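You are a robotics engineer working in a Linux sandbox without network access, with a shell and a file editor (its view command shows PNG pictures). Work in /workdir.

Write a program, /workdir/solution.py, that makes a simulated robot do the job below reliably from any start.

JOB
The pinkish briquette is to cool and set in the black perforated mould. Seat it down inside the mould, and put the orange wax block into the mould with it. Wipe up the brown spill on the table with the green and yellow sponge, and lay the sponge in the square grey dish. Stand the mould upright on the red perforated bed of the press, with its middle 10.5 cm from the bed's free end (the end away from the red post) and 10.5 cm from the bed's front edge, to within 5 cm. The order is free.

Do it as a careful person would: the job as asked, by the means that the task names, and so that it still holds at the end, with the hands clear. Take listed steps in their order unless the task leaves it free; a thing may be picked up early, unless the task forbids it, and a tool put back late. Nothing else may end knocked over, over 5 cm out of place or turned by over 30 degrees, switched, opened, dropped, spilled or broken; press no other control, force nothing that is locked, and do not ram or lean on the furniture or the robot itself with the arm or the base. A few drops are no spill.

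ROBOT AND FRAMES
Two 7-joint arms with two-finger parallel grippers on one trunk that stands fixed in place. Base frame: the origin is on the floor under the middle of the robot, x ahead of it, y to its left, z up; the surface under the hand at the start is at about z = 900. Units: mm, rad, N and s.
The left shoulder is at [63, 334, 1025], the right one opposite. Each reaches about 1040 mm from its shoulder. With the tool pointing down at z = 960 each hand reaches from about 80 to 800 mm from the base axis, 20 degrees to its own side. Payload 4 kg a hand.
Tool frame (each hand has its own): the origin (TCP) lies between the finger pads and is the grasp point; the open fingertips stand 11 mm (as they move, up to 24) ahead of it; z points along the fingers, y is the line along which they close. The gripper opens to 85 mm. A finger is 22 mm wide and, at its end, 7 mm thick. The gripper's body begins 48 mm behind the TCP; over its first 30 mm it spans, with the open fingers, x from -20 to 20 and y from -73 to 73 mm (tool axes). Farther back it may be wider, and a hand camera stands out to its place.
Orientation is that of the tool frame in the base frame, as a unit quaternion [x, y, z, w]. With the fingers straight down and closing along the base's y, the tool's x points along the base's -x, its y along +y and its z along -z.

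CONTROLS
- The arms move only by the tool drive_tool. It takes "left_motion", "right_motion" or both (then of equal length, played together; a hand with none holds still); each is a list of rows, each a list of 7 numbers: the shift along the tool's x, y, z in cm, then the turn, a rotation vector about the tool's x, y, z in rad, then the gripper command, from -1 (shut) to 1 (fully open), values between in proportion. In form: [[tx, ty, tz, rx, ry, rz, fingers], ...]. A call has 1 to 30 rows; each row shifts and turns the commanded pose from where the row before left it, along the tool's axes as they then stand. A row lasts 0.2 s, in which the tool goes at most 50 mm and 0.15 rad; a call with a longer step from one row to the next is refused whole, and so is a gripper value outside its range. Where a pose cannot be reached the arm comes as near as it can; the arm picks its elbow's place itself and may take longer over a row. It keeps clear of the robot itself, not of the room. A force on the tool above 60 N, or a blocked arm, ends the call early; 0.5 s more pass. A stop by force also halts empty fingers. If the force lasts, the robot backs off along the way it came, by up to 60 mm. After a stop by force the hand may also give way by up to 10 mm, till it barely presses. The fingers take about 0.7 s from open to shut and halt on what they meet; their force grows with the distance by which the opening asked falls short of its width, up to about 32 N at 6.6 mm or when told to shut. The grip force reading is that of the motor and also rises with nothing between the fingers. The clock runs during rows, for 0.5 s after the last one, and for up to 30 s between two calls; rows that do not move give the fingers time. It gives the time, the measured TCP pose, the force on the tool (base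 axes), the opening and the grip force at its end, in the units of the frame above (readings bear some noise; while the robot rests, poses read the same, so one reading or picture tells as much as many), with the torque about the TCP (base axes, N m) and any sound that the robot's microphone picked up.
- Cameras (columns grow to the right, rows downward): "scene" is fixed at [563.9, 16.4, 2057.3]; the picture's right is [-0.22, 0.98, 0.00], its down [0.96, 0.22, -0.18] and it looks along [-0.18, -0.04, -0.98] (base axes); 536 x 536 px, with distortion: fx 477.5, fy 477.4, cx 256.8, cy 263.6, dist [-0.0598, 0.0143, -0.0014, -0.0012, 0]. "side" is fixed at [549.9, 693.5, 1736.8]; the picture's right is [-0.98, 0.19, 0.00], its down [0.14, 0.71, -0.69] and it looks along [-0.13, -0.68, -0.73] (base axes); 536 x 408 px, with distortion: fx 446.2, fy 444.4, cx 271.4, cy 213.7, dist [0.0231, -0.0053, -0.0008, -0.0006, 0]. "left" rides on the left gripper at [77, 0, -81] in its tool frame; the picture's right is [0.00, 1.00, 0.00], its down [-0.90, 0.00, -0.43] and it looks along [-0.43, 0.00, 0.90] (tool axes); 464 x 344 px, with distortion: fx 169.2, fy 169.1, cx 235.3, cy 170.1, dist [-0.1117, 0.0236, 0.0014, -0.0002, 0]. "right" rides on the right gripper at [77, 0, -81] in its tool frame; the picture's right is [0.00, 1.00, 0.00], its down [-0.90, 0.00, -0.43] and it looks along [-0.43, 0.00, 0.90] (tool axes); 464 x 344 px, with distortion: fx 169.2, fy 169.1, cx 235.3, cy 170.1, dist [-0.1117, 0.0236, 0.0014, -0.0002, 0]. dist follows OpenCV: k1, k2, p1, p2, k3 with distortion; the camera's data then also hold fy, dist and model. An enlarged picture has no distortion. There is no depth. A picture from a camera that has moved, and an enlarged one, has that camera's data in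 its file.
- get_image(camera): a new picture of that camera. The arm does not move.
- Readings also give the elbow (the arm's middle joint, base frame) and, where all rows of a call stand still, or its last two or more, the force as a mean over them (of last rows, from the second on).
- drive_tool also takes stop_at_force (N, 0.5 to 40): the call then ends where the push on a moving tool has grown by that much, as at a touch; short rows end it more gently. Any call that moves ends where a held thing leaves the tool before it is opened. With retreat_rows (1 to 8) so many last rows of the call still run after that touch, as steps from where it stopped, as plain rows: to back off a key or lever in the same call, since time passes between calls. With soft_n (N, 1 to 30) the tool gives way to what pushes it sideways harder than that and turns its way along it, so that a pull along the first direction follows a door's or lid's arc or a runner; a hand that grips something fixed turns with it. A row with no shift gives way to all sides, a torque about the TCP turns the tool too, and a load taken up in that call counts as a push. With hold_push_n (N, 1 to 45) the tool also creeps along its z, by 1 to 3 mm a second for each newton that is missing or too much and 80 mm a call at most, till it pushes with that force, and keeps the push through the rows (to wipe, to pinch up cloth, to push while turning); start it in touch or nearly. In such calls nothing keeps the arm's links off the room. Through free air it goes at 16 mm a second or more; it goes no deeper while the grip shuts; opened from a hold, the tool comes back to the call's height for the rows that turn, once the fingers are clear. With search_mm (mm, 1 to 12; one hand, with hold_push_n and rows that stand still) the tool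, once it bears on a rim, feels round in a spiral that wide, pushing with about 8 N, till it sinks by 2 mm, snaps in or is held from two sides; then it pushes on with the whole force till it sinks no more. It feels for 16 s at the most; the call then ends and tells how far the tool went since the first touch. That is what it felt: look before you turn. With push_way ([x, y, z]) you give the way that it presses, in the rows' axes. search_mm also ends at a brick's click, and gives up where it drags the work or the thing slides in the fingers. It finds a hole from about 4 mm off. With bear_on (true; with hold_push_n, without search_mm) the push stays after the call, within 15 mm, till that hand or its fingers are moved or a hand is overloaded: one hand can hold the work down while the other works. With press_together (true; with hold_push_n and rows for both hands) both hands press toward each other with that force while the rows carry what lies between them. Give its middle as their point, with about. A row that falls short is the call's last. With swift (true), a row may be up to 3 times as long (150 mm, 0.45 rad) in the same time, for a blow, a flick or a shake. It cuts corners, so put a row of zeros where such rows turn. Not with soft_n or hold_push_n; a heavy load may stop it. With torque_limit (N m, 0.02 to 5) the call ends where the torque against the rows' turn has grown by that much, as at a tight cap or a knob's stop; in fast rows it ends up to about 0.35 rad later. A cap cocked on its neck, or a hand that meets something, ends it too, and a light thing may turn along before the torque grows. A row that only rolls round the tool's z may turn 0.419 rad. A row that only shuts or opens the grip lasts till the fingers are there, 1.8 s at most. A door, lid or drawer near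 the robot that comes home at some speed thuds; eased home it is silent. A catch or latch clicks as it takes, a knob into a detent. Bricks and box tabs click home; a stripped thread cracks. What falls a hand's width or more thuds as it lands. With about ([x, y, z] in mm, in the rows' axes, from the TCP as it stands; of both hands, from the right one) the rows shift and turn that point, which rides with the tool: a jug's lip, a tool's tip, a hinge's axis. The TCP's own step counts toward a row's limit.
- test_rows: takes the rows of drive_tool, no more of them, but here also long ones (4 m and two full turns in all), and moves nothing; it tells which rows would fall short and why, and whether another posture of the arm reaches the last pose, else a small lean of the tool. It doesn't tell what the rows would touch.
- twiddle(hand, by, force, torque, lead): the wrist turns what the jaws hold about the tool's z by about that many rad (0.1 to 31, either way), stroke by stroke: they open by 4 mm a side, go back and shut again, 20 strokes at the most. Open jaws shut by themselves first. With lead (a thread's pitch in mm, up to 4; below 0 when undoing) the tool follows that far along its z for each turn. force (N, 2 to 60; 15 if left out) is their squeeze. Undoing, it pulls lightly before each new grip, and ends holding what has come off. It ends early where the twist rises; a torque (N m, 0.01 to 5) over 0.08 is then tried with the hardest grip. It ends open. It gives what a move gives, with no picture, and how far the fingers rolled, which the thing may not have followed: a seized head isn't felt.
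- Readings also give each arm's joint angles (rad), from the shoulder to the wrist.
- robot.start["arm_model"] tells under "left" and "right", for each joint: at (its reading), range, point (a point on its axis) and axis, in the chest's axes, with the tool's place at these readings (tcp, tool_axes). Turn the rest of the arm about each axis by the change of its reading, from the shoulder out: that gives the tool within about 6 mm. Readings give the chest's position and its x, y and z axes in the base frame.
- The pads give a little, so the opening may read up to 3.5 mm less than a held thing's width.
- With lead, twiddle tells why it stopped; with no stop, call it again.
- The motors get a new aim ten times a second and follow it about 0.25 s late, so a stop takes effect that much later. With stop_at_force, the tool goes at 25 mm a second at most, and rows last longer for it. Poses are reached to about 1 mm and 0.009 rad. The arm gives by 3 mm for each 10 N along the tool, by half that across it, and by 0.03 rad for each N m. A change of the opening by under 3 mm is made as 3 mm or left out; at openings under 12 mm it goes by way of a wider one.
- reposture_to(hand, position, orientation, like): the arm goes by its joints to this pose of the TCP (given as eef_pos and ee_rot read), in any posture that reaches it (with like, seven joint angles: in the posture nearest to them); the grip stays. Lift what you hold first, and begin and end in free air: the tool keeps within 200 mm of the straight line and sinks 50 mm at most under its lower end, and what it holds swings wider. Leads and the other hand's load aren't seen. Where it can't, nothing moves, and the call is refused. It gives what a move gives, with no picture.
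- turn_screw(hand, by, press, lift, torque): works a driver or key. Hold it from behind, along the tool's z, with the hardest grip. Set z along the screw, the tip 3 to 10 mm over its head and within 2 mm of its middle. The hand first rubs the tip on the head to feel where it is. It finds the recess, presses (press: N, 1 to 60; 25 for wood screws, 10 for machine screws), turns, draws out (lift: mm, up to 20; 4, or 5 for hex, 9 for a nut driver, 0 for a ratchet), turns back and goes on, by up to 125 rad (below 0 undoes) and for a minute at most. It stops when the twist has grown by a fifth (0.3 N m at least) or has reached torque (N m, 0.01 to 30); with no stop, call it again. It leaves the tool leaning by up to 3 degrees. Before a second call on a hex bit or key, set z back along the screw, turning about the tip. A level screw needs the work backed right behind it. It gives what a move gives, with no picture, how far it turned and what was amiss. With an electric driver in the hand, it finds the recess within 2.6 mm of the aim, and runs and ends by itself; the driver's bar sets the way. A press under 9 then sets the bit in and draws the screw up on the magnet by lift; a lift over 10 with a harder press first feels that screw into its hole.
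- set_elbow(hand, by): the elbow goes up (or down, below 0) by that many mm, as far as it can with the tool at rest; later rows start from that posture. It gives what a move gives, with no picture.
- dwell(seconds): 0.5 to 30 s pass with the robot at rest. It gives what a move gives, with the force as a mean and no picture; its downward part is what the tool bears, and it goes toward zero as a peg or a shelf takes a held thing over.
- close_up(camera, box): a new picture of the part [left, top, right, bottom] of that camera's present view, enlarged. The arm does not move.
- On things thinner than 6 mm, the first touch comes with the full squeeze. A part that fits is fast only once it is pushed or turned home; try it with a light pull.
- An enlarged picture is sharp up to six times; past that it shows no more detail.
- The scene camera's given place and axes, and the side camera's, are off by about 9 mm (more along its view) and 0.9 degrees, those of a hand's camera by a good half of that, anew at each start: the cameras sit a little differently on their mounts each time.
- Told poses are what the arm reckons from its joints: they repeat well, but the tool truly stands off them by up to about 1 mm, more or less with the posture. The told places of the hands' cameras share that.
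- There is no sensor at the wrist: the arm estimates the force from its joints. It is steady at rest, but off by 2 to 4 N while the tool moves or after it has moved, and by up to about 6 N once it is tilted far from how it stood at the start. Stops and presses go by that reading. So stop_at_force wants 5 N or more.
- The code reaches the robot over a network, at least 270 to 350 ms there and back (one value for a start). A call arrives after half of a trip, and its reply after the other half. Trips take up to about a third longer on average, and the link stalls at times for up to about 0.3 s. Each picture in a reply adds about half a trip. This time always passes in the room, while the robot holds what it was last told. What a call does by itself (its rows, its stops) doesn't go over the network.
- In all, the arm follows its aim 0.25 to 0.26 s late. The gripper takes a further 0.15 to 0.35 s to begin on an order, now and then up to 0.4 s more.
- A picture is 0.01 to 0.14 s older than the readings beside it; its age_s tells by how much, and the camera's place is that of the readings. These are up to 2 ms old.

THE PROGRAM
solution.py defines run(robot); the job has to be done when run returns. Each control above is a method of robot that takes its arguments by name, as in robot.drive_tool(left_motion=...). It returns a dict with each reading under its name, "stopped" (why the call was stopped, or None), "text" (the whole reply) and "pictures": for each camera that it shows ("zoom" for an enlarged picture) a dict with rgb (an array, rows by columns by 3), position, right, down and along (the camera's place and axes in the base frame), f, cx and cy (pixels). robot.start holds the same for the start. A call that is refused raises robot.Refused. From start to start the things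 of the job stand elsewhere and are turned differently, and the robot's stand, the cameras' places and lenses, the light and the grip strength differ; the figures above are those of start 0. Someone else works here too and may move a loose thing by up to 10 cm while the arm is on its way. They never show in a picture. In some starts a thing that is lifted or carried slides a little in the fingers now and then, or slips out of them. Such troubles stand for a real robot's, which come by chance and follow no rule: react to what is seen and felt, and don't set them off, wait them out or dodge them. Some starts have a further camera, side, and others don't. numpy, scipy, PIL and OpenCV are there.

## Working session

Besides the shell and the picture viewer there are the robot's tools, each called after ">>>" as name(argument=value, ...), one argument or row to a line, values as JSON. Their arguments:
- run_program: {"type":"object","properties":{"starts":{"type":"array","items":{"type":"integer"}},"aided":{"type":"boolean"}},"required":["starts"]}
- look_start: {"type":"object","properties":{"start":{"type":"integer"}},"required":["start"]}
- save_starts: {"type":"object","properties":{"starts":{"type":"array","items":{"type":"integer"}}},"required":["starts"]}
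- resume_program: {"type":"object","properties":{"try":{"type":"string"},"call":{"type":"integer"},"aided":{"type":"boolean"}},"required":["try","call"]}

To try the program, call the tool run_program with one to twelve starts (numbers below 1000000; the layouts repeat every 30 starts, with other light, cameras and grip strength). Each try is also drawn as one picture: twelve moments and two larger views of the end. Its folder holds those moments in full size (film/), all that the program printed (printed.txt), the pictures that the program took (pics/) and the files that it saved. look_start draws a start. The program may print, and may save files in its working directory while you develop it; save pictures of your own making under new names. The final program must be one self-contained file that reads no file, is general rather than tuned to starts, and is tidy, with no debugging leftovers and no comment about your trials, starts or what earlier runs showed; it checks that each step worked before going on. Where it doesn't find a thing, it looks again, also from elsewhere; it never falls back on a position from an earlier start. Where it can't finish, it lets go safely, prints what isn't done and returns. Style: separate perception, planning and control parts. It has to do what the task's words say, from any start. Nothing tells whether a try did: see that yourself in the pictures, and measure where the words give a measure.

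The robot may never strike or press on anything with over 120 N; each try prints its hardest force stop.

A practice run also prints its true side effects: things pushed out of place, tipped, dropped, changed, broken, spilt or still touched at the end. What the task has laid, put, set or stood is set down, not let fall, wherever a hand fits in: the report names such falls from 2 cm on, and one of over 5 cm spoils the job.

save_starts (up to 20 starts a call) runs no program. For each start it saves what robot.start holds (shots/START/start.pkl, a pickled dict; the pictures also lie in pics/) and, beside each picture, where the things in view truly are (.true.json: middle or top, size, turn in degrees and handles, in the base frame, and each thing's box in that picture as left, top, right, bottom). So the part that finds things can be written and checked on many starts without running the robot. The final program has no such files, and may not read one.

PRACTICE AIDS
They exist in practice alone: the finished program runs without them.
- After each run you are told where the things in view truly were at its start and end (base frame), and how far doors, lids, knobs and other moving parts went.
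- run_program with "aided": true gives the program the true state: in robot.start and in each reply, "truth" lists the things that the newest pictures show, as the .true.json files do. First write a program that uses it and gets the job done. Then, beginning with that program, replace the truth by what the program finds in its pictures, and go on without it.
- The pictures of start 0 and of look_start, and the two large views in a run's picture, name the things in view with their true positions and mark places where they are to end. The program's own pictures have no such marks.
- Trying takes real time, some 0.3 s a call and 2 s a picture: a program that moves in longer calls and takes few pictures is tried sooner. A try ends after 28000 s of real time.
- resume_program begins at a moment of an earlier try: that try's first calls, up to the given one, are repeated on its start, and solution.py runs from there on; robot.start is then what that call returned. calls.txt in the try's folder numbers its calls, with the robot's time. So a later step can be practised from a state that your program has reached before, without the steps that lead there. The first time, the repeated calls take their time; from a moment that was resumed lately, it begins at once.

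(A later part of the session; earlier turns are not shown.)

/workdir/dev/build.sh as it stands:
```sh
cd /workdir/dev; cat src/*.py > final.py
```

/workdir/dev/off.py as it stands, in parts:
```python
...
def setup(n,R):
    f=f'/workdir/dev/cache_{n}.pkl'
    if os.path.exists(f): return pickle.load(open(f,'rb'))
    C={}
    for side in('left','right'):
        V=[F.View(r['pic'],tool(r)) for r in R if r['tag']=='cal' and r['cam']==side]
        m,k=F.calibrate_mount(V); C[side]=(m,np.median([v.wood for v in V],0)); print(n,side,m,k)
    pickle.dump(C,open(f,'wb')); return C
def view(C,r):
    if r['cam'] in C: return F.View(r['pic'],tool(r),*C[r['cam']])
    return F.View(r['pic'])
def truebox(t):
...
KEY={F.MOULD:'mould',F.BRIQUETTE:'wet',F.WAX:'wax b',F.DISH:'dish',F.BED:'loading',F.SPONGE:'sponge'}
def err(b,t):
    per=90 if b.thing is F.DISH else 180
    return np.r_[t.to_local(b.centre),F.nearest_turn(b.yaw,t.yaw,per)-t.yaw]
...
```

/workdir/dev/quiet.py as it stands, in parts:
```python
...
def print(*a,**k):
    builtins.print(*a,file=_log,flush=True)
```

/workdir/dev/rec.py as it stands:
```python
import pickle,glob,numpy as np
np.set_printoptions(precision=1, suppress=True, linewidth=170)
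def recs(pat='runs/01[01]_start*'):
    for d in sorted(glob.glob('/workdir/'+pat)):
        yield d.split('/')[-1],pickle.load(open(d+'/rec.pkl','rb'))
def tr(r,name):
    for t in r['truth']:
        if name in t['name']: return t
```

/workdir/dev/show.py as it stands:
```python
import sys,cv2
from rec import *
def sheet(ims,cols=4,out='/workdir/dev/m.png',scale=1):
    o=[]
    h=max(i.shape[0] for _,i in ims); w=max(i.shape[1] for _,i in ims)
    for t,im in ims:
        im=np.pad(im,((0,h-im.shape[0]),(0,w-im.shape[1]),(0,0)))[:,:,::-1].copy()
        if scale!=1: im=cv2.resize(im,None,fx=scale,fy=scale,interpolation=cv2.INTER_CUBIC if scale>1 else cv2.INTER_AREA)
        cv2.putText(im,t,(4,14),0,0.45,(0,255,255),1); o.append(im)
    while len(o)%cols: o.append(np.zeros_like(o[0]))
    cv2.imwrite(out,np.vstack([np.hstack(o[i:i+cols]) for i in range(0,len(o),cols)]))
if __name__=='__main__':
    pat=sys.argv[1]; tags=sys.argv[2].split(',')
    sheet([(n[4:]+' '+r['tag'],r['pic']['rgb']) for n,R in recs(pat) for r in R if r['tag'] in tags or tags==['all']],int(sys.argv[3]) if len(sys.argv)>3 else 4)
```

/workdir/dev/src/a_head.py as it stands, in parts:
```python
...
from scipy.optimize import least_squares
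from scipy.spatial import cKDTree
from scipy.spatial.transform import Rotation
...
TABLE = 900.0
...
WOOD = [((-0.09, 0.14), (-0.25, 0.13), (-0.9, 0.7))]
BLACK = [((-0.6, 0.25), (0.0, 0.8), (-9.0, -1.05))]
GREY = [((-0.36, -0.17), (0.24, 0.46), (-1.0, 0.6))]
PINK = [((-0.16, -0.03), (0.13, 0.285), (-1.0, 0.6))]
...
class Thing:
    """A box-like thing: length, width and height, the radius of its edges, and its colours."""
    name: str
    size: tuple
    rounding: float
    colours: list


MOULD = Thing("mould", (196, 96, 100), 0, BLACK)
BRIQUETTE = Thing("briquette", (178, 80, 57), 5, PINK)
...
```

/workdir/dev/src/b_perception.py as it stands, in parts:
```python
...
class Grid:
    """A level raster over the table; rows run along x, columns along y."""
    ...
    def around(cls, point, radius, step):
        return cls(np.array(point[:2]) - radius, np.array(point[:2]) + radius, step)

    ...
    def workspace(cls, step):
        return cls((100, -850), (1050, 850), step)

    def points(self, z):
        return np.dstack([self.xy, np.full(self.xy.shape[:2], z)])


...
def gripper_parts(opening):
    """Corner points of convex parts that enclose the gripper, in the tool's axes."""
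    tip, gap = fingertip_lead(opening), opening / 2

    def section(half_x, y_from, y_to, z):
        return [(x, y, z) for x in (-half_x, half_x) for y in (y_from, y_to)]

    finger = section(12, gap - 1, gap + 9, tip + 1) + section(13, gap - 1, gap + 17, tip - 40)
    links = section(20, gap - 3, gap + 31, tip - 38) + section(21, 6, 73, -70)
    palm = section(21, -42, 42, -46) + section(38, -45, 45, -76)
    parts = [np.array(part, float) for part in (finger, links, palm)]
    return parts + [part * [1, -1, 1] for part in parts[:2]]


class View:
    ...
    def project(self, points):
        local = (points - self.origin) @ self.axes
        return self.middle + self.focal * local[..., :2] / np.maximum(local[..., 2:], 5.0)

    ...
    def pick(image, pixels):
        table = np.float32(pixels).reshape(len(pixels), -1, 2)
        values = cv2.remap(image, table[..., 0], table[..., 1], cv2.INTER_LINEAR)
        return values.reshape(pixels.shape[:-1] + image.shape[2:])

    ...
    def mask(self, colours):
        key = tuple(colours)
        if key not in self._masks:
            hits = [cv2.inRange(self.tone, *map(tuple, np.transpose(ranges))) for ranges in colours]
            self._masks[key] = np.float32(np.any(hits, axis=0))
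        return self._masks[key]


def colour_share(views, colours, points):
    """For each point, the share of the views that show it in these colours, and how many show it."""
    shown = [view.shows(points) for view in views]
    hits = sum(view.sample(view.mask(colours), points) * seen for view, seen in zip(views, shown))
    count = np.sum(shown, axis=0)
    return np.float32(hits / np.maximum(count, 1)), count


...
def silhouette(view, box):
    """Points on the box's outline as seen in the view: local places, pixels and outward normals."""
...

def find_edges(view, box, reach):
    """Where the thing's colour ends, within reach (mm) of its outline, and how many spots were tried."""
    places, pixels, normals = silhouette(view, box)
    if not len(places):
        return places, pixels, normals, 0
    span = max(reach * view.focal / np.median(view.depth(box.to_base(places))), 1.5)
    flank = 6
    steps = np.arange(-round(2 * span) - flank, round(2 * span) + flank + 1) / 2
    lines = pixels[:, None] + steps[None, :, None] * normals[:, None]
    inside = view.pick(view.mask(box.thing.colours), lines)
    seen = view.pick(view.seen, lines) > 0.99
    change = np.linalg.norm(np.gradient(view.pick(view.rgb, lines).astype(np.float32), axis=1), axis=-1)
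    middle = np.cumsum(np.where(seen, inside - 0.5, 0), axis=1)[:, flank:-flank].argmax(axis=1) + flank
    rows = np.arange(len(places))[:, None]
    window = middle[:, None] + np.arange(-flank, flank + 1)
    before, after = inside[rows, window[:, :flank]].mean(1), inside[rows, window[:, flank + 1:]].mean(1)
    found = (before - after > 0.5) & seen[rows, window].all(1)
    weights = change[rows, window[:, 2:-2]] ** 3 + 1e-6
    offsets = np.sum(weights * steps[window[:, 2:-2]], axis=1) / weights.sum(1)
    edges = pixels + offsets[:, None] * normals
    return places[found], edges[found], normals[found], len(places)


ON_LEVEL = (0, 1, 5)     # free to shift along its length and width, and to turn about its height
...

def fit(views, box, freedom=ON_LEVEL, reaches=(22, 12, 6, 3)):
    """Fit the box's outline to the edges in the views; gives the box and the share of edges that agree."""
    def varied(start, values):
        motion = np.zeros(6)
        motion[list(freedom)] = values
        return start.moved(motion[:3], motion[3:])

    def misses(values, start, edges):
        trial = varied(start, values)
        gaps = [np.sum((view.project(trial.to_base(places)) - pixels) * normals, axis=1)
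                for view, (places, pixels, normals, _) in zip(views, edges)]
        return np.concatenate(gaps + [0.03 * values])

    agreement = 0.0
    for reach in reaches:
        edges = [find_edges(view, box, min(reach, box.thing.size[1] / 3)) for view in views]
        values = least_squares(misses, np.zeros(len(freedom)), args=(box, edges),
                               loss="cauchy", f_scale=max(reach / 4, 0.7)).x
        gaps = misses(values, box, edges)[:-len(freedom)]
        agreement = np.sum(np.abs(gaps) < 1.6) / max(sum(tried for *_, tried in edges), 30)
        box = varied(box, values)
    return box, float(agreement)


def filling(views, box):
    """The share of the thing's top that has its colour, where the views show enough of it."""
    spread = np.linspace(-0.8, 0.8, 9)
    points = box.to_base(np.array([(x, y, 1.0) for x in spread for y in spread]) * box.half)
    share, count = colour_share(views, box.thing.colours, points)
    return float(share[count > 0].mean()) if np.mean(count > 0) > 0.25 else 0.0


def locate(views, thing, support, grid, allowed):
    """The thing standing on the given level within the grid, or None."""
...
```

View /workdir/dev/m.png

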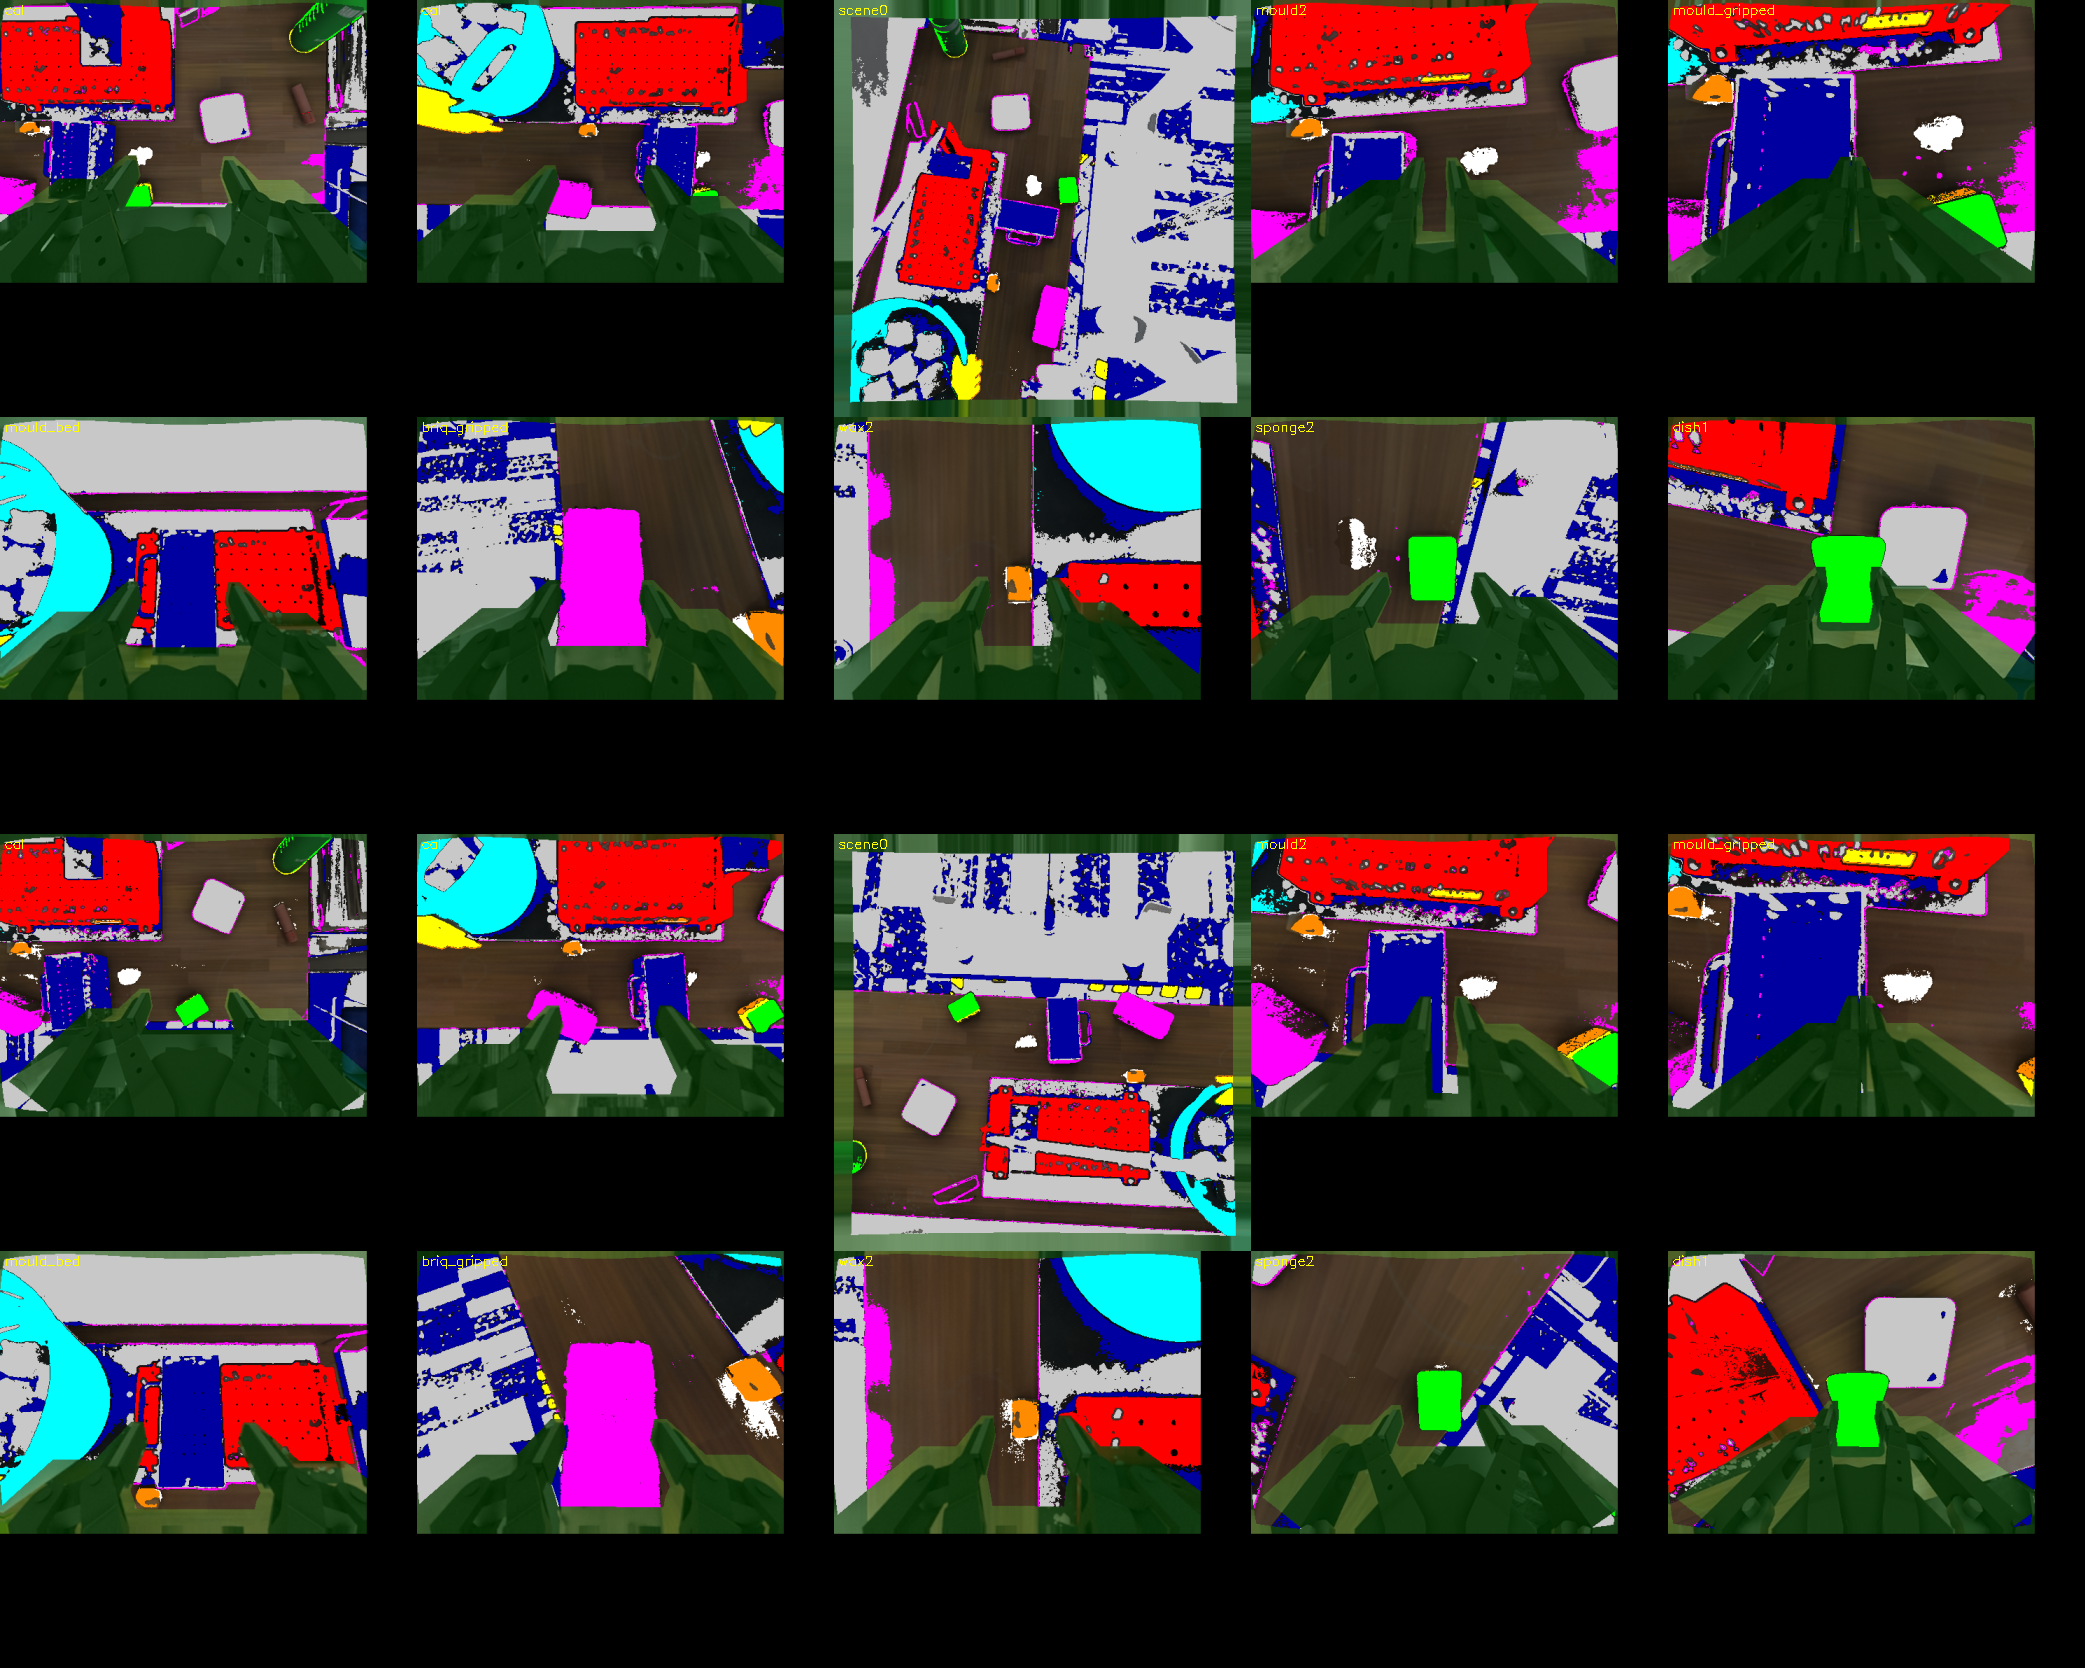

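```bash
cd /workdir/dev; python3 - <<'EOF'
import re
p='src/a_head.py'; s=open(p).read()
s=s.replace('''GREY = [''','''DARK = [((-0.6, -0.05), (0.16, 0.8), (-9.0, -0.45)), ((-0.6, 0.25), (0.0, 0.8), (-9.0, -1.4))]
GREY = [''')
s=s.replace('''    colours: list

''','''    colours: list
    edge_colours: list = None

''')
s=s.replace('0, BLACK)','0, BLACK, DARK)')
open(p,'w').write(s)
p='src/b_perception.py'; s=open(p).read()
s=s.replace('def find_edges(view, box, reach):','def find_edges(view, box, colours, reach):')
s=s.replace('view.pick(view.mask(box.thing.colours), lines)','view.pick(view.mask(colours), lines)')
s=s.replace('''def fit(views, box, freedom=ON_LEVEL, reaches=(22, 12, 6, 3)):''','''def fit(views, box, freedom=ON_LEVEL):''')
s=s.replace('''    agreement = 0.0
    for reach in reaches:
        edges = [find_edges(view, box, min(reach, box.thing.size[1] / 3)) for view in views]
''','''    thing, agreement = box.thing, 0.0
    for reach in (22, 14, 9, 6, 3):
        colours = thing.edge_colours if thing.edge_colours and reach < 9 else thing.colours
        edges = [find_edges(view, box, colours, min(reach, thing.size[1] / 3)) for view in views]
''')
s+='''def table_outline(views):
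    """A test that tells which points lie over the table."""
    grid = Grid.workspace(8)
    share, _ = colour_share(views, WOOD, grid.points(TABLE))
    wood = cv2.morphologyEx(np.uint8(share > 0.5), cv2.MORPH_OPEN, np.ones((3, 3), np.uint8))
    _, labels, stats, _ = cv2.connectedComponentsWithStats(wood)
    large = 1 + np.flatnonzero(stats[1:, cv2.CC_STAT_AREA] > 0.25 * stats[1:, cv2.CC_STAT_AREA].max())
    hull = Delaunay(grid.xy[np.isin(labels, large)])
    return lambda points: hull.find_simplex(points[..., :2]) >= 0


'''
open(p,'w').write(s)
EOF
sed -i 's/from scipy.spatial import cKDTree/from scipy.spatial import Delaunay, cKDTree/' src/a_head.py; sh build.sh; cat > t4.py <<'EOF'
from off import *
import time,sys
E={}
def rec(k,n,b,t,V):
    if b is None: print('MISS',k,n); return
    e=err(b,t); ag=F.fit(V,b)[1]; E.setdefault(k,[]).append(np.r_[e,ag,F.filling(V,b)])
    if np.abs(e[:2]).max()>(30 if 'scene' in k[1] else 5) or abs(e[3])>4: print('BAD',k,n,e)
for n,R in recs():
    C=setup(n,R); cal=[r for r in R if r['tag']=='cal']; V=[view(C,r) for r in cal]
    t0=time.time(); ok=F.table_outline(V); g=F.Grid.workspace(4)
    sc=[r for r in R if r['tag']=='scene0'][0]; S=[view(C,sc)]
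    for th,key in KEY.items():
        t=truebox([tr(r,key) for r in cal+[sc] if tr(r,key)][0])
        rec((th.name,'survey'),n,F.locate(V,th,900,g,ok),t,V)
        rec((th.name,'scene'),n,F.locate(S,th,900,g,ok),t,S)
    t1=time.time()
    for th,tags in((F.MOULD,'mould1 mould2 mould_gripped mould_bed mould_bed_far briq_side'),(F.BRIQUETTE,'briq1 briq2 briq_gripped'),(F.WAX,'wax1 wax2 wax_gripped wax_in'),(F.SPONGE,'sponge1 sponge2 sponge_in'),(F.DISH,'dish1 dish0')):
        for r in R:
            if r['tag'] in tags.split() and r['cam'] in C and tr(r,KEY[th]):
                t=truebox(tr(r,KEY[th])); v=[view(C,r)]
                rec((th.name,r['tag']),n,F.locate(v,th,round(t.bottom),F.Grid.around(t.centre,230,3),ok),t,v)
    print(n,'%.1f %.1f'%(t1-t0,time.time()-t1))
np.set_printoptions(precision=2)
for k,v in E.items():
    v=np.array(v); print('%-32s'%(k,),len(v),'mean',v.mean(0)[[0,1,3]],'max',np.abs(v).max(0)[[0,1,3]],'min agree/fill',v.min(0)[4:])
EOF
python3 t4.py
```

```text
BAD ('mould', 'scene') 010_start2 [-31.6  -2.7   0.   -0.2]
BAD ('briquette', 'scene') 010_start2 [-18.1 -32.3   0.5  -0.9]
BAD ('wax block', 'scene') 010_start2 [34.  17.5  0.   1. ]
BAD ('dish', 'scene') 010_start2 [35.9 33.7  0.5 -0.4]
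MISS ('press bed', 'scene') 010_start2
BAD ('sponge', 'scene') 010_start2 [38.  22.2  0.  -0.9]
BAD ('mould', 'mould_bed') 010_start2 [-9.7 -0.2  0.  -1.1]
MISS ('mould', 'briq_side') 010_start2
BAD ('wax block', 'wax_gripped') 010_start2 [ 0.8 -7.9  0.   2.1]
BAD ('dish', 'dish0') 010_start2 [12.9  4.6  0.5 -0.7]
010_start2 5.3 2.8
MISS ('wax block', 'survey') 010_start3
BAD ('press bed', 'survey') 010_start3 [-0.1  6.1  0.  -0.2]
BAD ('press bed', 'scene') 010_start3 [-6.2 75.   0.  -8. ]
BAD ('mould', 'mould1') 010_start3 [-8.5  0.8  0.   0. ]
BAD ('mould', 'mould2') 010_start3 [26.1 -0.6  0.  -0.8]
BAD ('mould', 'mould_gripped') 010_start3 [-2.3 11.1  0.  -6.9]
BAD ('mould', 'mould_bed') 010_start3 [-13.9  -0.4   0.    0.7]
BAD ('mould', 'mould_bed_far') 010_start3 [79.8 -1.   0.  -0.4]
BAD ('mould', 'briq_side') 010_start3 [75.1 25.5  0.  -0.8]
BAD ('wax block', 'wax_gripped') 010_start3 [ 0.4 -6.7  0.  -1.7]
BAD ('dish', 'dish0') 010_start3 [-8.3  0.4  0.5 -0.6]
010_start3 5.2 3.0
BAD ('press bed', 'survey') 011_start30 [ 1.   5.2  0.  -0. ]
BAD ('mould', 'mould2') 011_start30 [ 3.4 -7.2  0.   0.4]
BAD ('mould', 'mould_gripped') 011_start30 [-1.6  9.9  0.  -6.7]
BAD ('mould', 'mould_bed') 011_start30 [-7.1 -0.3  0.   0.4]
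BAD ('mould', 'briq_side') 011_start30 [59.6 25.6  0.  -1.4]
MISS ('wax block', 'wax_gripped') 011_start30
011_start30 5.3 2.8
BAD ('mould', 'scene') 011_start31 [ 8.2 31.1  0.  -0.3]
BAD ('briquette', 'scene') 011_start31 [-32.1   5.4   0.5  -1.2]
BAD ('dish', 'scene') 011_start31 [30.3  4.2  0.5 -1.9]
MISS ('press bed', 'scene') 011_start31
BAD ('mould', 'mould1') 011_start31 [-6.5 -0.9  0.   0.1]
BAD ('mould', 'mould2') 011_start31 [-9.5 -1.8  0.   0. ]
BAD ('mould', 'mould_bed') 011_start31 [-10.1  -0.3   0.   -0.8]
MISS ('mould', 'briq_side') 011_start31
BAD ('wax block', 'wax_gripped') 011_start31 [ 0.  -6.8  0.  -3.2]
011_start31 5.1 2.8
BAD ('mould', 'scene') 011_start34 [-3.3 -4.8  0.   4.7]
BAD ('press bed', 'survey') 011_start34 [-0.7  5.6  0.  -0.2]
MISS ('press bed', 'scene') 011_start34
MISS ('mould', 'mould_bed_far') 011_start34
BAD ('mould', 'briq_side') 011_start34 [-21.8 -21.4   0.    0.1]
MISS ('wax block', 'wax_gripped') 011_start34
MISS ('dish', 'dish0') 011_start34
011_start34 5.1 2.6
BAD ('mould', 'scene') 011_start35 [-31.8  -7.4   0.    5. ]
BAD ('press bed', 'survey') 011_start35 [1.3 6.2 0.  0.1]
BAD ('press bed', 'scene') 011_start35 [22.  55.5  0.  -7.7]
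BAD ('mould', 'mould_bed') 011_start35 [7.9 1.8 0.  0.2]
BAD ('mould', 'mould_bed_far') 011_start35 [-30.1  -1.3   0.    0.6]
MISS ('wax block', 'wax_gripped') 011_start35
BAD ('dish', 'dish0') 011_start35 [ 2.  -7.5  0.5  0.4]
011_start35 5.0 2.8
BAD ('dish', 'scene') 011_start36 [-7.3 30.7  0.5 -0.1]
BAD ('press bed', 'survey') 011_start36 [ 1.5  5.   0.  -0.1]
MISS ('press bed', 'scene') 011_start36
BAD ('sponge', 'scene') 011_start36 [-7.7 34.6  0.   1.2]
BAD ('mould', 'mould_bed') 011_start36 [7.1 1.1 0.  0.5]
BAD ('mould', 'mould_bed_far') 011_start36 [-19.1  -0.6   0.    1.2]
MISS ('mould', 'briq_side') 011_start36
BAD ('wax block', 'wax_gripped') 011_start36 [ 1.5  7.8  0.  -0.9]
MISS ('dish', 'dish0') 011_start36
011_start36 5.0 2.8
BAD ('dish', 'scene') 011_start37 [22.  37.6  0.5  0. ]
MISS ('press bed', 'scene') 011_start37
BAD ('sponge', 'scene') 011_start37 [18.1 35.9  0.  -1.3]
BAD ('mould', 'mould_gripped') 011_start37 [-9.4 -0.9  0.   0.1]
BAD ('mould', 'mould_bed_far') 011_start37 [-79.   19.6   0.   -0.1]
MISS ('mould', 'briq_side') 011_start37
011_start37 5.2 2.9
MISS ('press bed', 'scene') 011_start38
BAD ('mould', 'mould_gripped') 011_start38 [ 5.1 -3.7  0.   0.2]
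BAD ('mould', 'mould_bed') 011_start38 [13.  -0.   0.   0.1]
BAD ('mould', 'mould_bed_far') 011_start38 [-70.2   1.1   0.   -1.3]
BAD ('mould', 'briq_side') 011_start38 [-3.5 -7.1  0.   4.6]
MISS ('wax block', 'wax_gripped') 011_start38
011_start38 5.2 2.9
MISS ('wax block', 'survey') 011_start40
BAD ('press bed', 'scene') 011_start40 [ 7.  73.1  0.  -6. ]
BAD ('mould', 'mould2') 011_start40 [13.2 -0.   0.   0.2]
BAD ('mould', 'mould_bed') 011_start40 [ 6.4 -0.2  0.   0.2]
BAD ('mould', 'mould_bed_far') 011_start40 [-81.3  20.    0.    0.3]
BAD ('mould', 'briq_side') 011_start40 [-2.6 -6.9  0.   4.8]
BAD ('wax block', 'wax_gripped') 011_start40 [ 0.1 -7.3  0.   6.9]
BAD ('dish', 'dish0') 011_start40 [-2.7 11.3  0.5 -1.3]
011_start40 5.2 2.7
MISS ('wax block', 'survey') 011_start41
MISS ('press bed', 'scene') 011_start41
BAD ('mould', 'mould_gripped') 011_start41 [-44.9  50.2   0.   89.8]
BAD ('mould', 'mould_bed') 011_start41 [15.   1.1  0.   0.3]
BAD ('mould', 'briq_side') 011_start41 [-2.7 -6.5  0.   5.8]
MISS ('wax block', 'wax_gripped') 011_start41
011_start41 4.7 2.6
MISS ('press bed', 'scene') 011_start43
BAD ('mould', 'mould2') 011_start43 [-6.5 -2.4  0.  -0.5]
BAD ('mould', 'mould_bed_far') 011_start43 [ 7.9 -1.4  0.  -0.1]
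BAD ('mould', 'briq_side') 011_start43 [80.6 23.3  0.  -0.9]
MISS ('wax block', 'wax_gripped') 011_start43
011_start43 4.7 2.8
('mould', 'survey')              12 mean [ 0.4  -0.1  -0.04] max [2.87 1.89 0.94] min agree/fill [0.5  0.92]
('mould', 'scene')               12 mean [-9.53  5.24  1.08] max [31.81 31.14  5.  ] min agree/fill [0.22 0.89]
('briquette', 'survey')          12 mean [ 0.66  0.27 -0.11] max [1.8  2.02 1.18] min agree/fill [0.76 1.  ]
('briquette', 'scene')           12 mean [-3.72  0.86  0.33] max [32.14 32.32  1.82] min agree/fill [0.88 1.  ]
('wax block', 'survey')          9 mean [-0.18  0.69 -0.79] max [1.12 4.52 3.08] min agree/fill [0.46 0.63]
('wax block', 'scene')           12 mean [ 0.61 -1.17  1.2 ] max [33.99 21.96  2.4 ] min agree/fill [0.76 0.83]
('dish', 'survey')               12 mean [-0.33  0.07 -0.09] max [3.82 3.36 0.89] min agree/fill [0.65 0.98]
('dish', 'scene')                12 mean [ 9.41 11.24 -0.15] max [35.91 37.6   2.29] min agree/fill [0.67 0.98]
('press bed', 'survey')          12 mean [ 1.03  4.41 -0.09] max [2.62 6.21 0.31] min agree/fill [0.56 0.85]
('sponge', 'survey')             12 mean [0.28 1.31 0.53] max [2.9  3.85 1.6 ] min agree/fill [0.62 0.98]
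('sponge', 'scene')              12 mean [ 5.45  3.51 -0.35] max [38.   35.92  2.58] min agree/fill [0.84 1.  ]
('mould', 'mould1')              12 mean [-0.56 -0.38 -0.1 ] max [8.47 1.69 0.68] min agree/fill [0.66 0.9 ]
('mould', 'mould2')              12 mean [ 2.96 -0.91  0.03] max [26.12  7.23  0.78] min agree/fill [0.57 0.79]
('mould', 'mould_gripped')       12 mean [-3.35  4.05  6.53] max [44.91 50.16 89.78] min agree/fill [0.34 0.73]
('mould', 'mould_bed')           12 mean [ 1.08  0.33 -0.01] max [15.01  1.97  1.12] min agree/fill [0.32 0.94]
('mould', 'mould_bed_far')       11 mean [-16.64   3.5    0.18] max [81.29 20.04  1.3 ] min agree/fill [0.3  0.79]
('briquette', 'briq1')           12 mean [1.62 0.22 0.26] max [3.38 2.46 0.96] min agree/fill [0.88 1.  ]
('briquette', 'briq2')           12 mean [ 2.07  0.24 -0.01] max [4.39 2.9  0.73] min agree/fill [0.8 1. ]
('briquette', 'briq_gripped')    12 mean [2.28 0.64 0.18] max [4.79 3.86 2.07] min agree/fill [0.59 0.98]
('wax block', 'wax1')            12 mean [0.35 0.58 0.23] max [1.61 2.58 1.7 ] min agree/fill [0.68 0.83]
('wax block', 'wax2')            12 mean [0.72 0.77 0.16] max [2.32 1.99 1.  ] min agree/fill [0.71 0.85]
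('wax block', 'wax_gripped')     6 mean [ 0.41 -3.28  0.61] max [1.54 7.9  6.88] min agree/fill [0.33 0.66]
('wax block', 'wax_in')          12 mean [0.27 0.44 0.17] max [3.   1.03 0.8 ] min agree/fill [0.87 0.9 ]
('sponge', 'sponge1')            12 mean [-0.29 -0.23  0.12] max [1.81 3.53 1.3 ] min agree/fill [0.58 1.  ]
('sponge', 'sponge2')            12 mean [0.25 0.19 0.22] max [1.65 3.75 0.74] min agree/fill [0.53 1.  ]
('sponge', 'sponge_in')          12 mean [-2.13  1.39  0.25] max [4.12 4.17 1.01] min agree/fill [0.48 1.  ]
('dish', 'dish0')                10 mean [ 0.03  0.35 -0.25] max [12.95 11.27  1.3 ] min agree/fill [0.51 0.93]
('dish', 'dish1')                12 mean [-0.16 -0.45 -0.6 ] max [4.09 4.6  1.  ] min agree/fill [0.43 0.93]
('press bed', 'scene')           4 mean [ 7.97 50.39 -5.09] max [21.96 75.01  8.04] min agree/fill [0.32 0.61]
('mould', 'briq_side')           8 mean [23.19  4.32  1.35] max [80.65 25.6   5.76] min agree/fill [0.17 0.67]
```

```bash
cd /workdir/dev; cat > t5.py <<'EOF'
from off import *
import sys
th={'mould':F.MOULD,'briq':F.BRIQUETTE,'wax':F.WAX,'sponge':F.SPONGE,'dish':F.DISH}[sys.argv[1]]; tags=sys.argv[2].split(',')
ims=[]
for n,R in recs(sys.argv[3]):
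    C=setup(n,R)
    for r in R:
        if r['tag'] in tags and r['cam'] in C:
            t=truebox(tr(r,KEY[th])); v=view(C,r)
            b=F.locate([v],th,round(t.bottom),F.Grid.around(t.centre,230,3),lambda p:p[...,0]>0)
            k=3; im=cv2.resize((255*(v.rgb/255.)**.6).astype(np.uint8),None,fx=k,fy=k,interpolation=cv2.INTER_CUBIC)
            h=cv2.resize(v.seen,None,fx=k,fy=k)<.5; im[h,1]=np.minimum(im[h,1].astype(int)+25,255)
            for B,col in((t,(0,255,0)),(b,(255,0,255))):
                if B is not None:
                    for p in F.silhouette(v,B)[1]: cv2.circle(im,tuple(np.round((p+.5)*k-.5).astype(int).tolist()),1,col,-1)
            u=int(v.project(t.centre)[0]*k); u=np.clip(u,300,im.shape[1]-300)
            print(n,r['tag'],None if b is None else (b.centre-t.centre,r['R'].T@(b.centre-t.centre)))
            ims.append((n+r['tag'],im[250:1100,u-300:u+300]))
sheet(ims,4,scale=.85)
EOF
python3 t5.py mould mould_bed 'runs/011_start3[015678]'
```

```text
011_start30 mould_bed (array([-7.1, -0.3,  0. ]), array([-5.8,  0.3, -4. ]))
011_start31 mould_bed (array([-10.1,  -0.3,   0. ]), array([-8.3,  0.3, -5.8]))
011_start35 mould_bed (array([-7.9, -1.8,  0. ]), array([-6.5,  1.8, -4.5]))
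011_start36 mould_bed (array([-7.1, -1.1,  0. ]), array([-5.8,  1.1, -4.1]))
011_start37 mould_bed (array([ 0.7, -0.8,  0. ]), array([0.6, 0.8, 0.4]))
011_start38 mould_bed (array([-13.,   0.,   0.]), array([-10.7,  -0.1,  -7.4]))
```

View /workdir/dev/m.png

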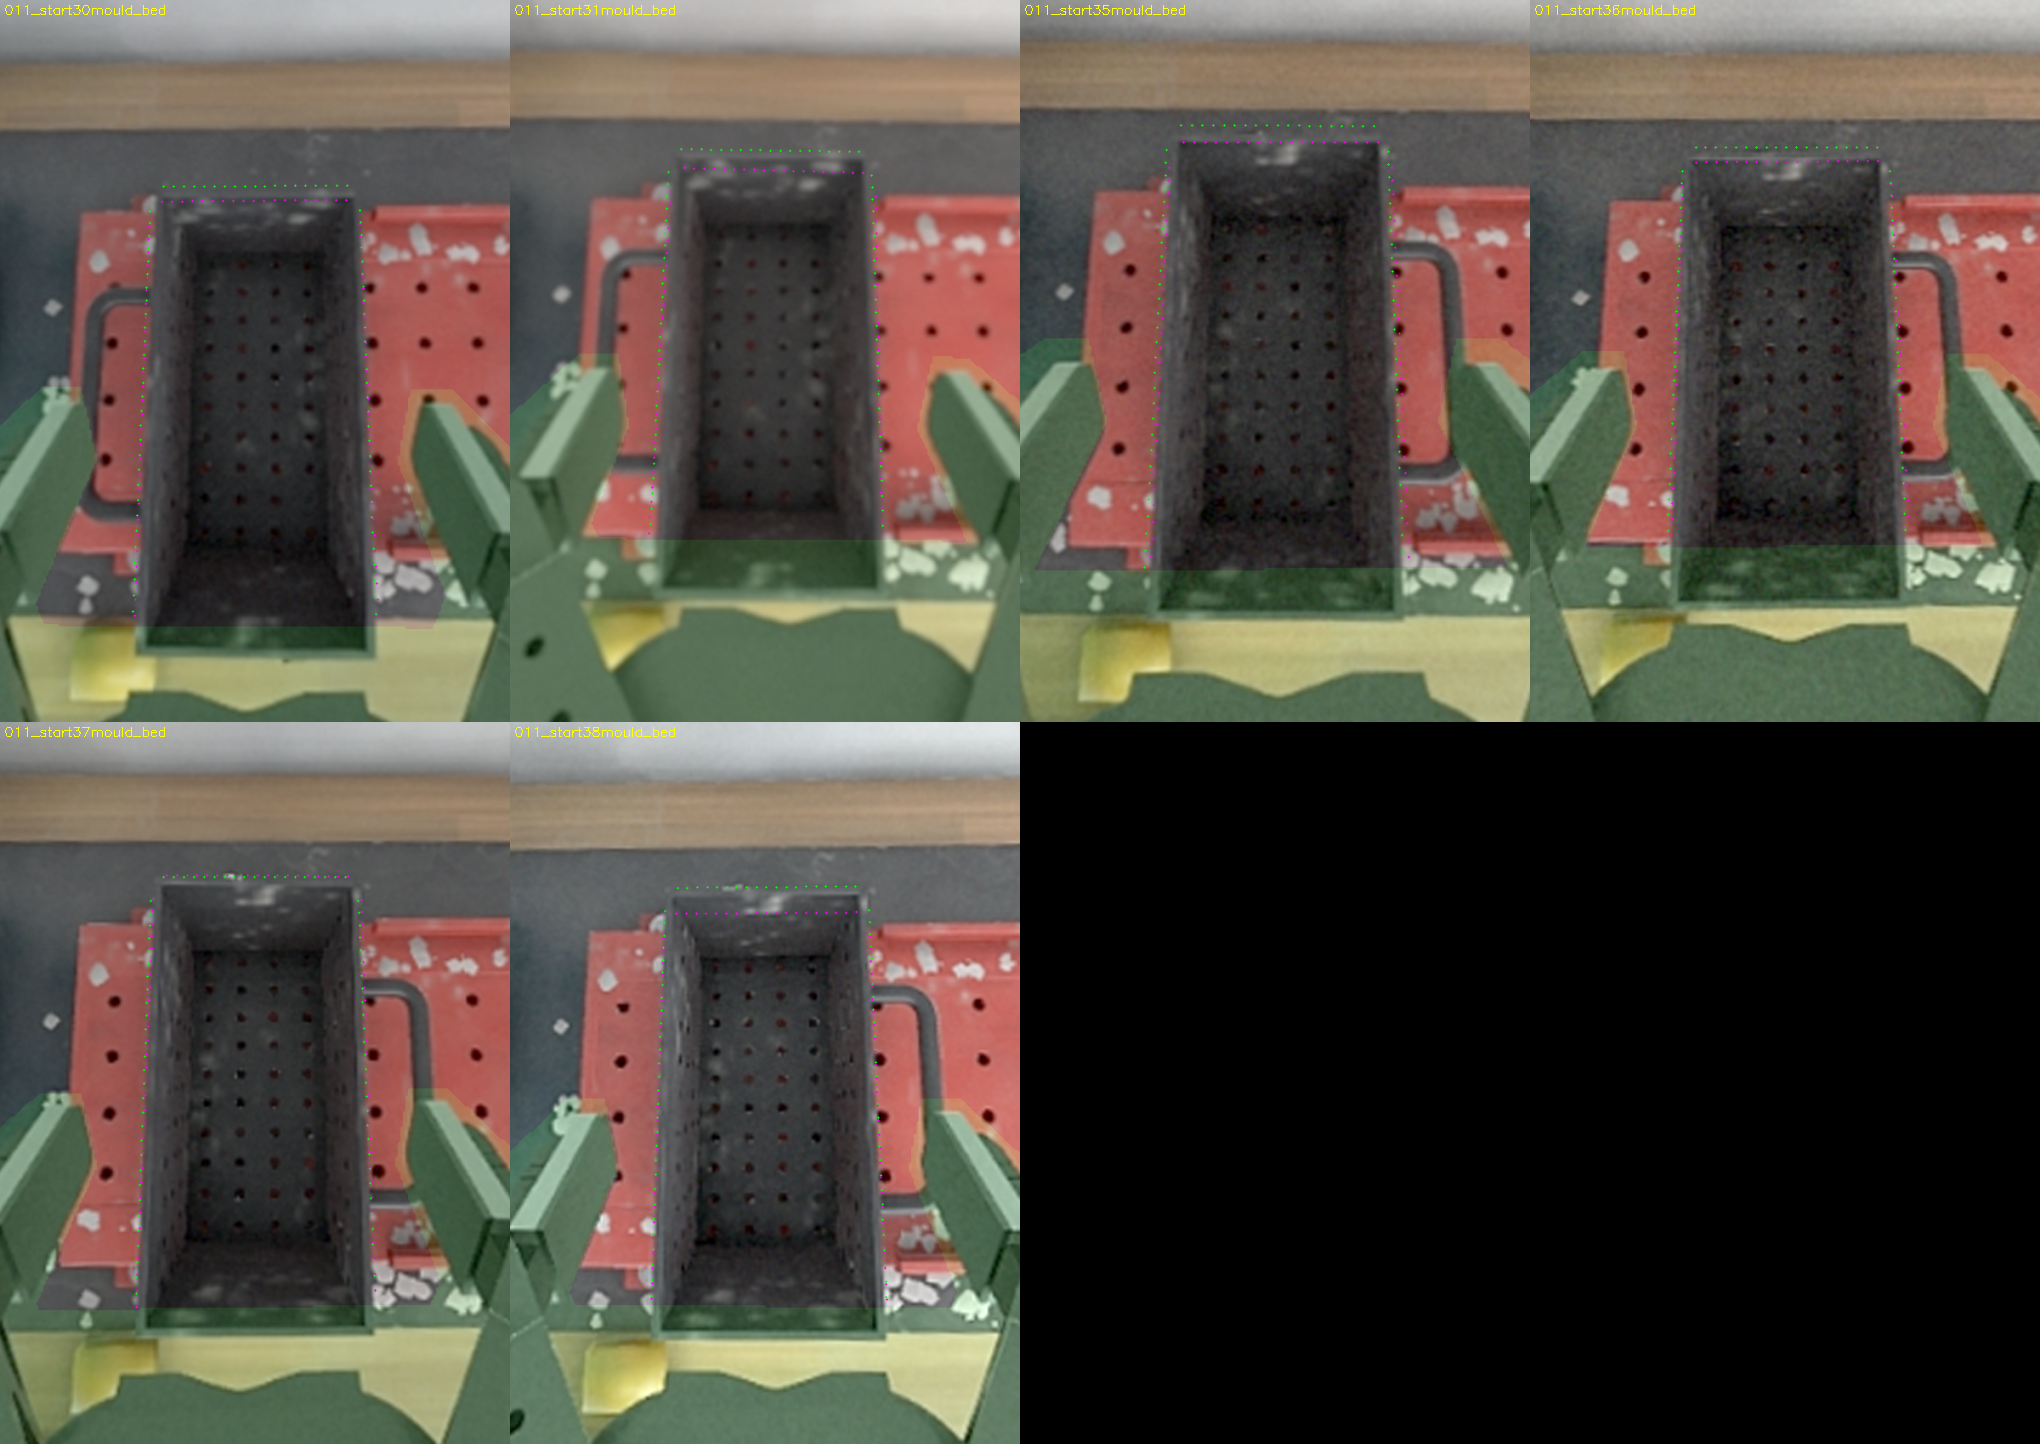

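```bash
cd /workdir/dev; python3 - <<'EOF'
p='src/b_perception.py'; s=open(p).read()
s=s.replace('''    links = section(20, gap - 3, gap + 31, tip - 38) + section(21, 6, 73, -70)
    palm = section(21, -42, 42, -46) + section(38, -45, 45, -76)
''','''    links = section(19, gap, gap + 29, tip - 41) + section(20, 10, 73, -74)
    palm = section(20, -40, 40, -55) + section(38, -45, 45, -76)
''')
open(p,'w').write(s)
EOF
sh build.sh; python3 t5.py briq briq2,briq_gripped 'runs/011_start3[0458]'; cp m.png m0.png; python3 t5.py sponge sponge2,sponge_in 'runs/011_start3[0458]'; cp m.png m1.png
```

```text
011_start30 briq2 (array([1.7, 9.9, 0.5]), array([8.5, 0.5, 5.4]))
011_start30 briq_gripped (array([ 1.9, -1.9,  0.5]), array([-1.1,  2.2, -1.4]))
011_start34 briq2 (array([-0.3, -3.9,  0.5]), array([-2.9,  0.8, -2.6]))
011_start34 briq_gripped (array([-1.1, -4.7, -0.5]), array([-4.3,  0.1, -2.4]))
011_start35 briq2 (array([-1.4,  4.4,  0.5]), array([-3.3,  1.4, -2.9]))
011_start35 briq_gripped (array([-0.6,  5.5, -0.5]), array([-4.8,  0.6, -2.7]))
011_start38 briq2 (array([0.8, 2.3, 0.5]), array([-1.6, -0.8, -1.7]))
011_start38 briq_gripped (array([-2.6,  2.4, -0.5]), array([-2.3,  2.6, -1. ]))
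011_start30 sponge2 (array([1.4, 0.7, 0. ]), array([-0.4, -1.5, -0.1]))
011_start30 sponge_in (array([2.2, 3.1, 0. ]), array([ 2.7, -2.6,  0.6]))
011_start34 sponge2 (array([-1.4,  0.5,  0. ]), array([-0.7, -1.3, -0.2]))
011_start34 sponge_in (array([0.4, 2.5, 0. ]), array([ 1.5, -2. ,  0.2]))
011_start35 sponge2 (array([-1.6,  0.9,  0. ]), array([-0.2, -1.8, -0. ]))
011_start35 sponge_in (array([ 3.4, -3.3,  0. ]), array([3. , 3.6, 0.6]))
011_start38 sponge2 (array([ 1.7, -2.2,  0. ]), array([-0. ,  2.8, -0. ]))
011_start38 sponge_in (array([ 4.1, -1.4,  0. ]), array([3.5, 2.5, 0.7]))
```

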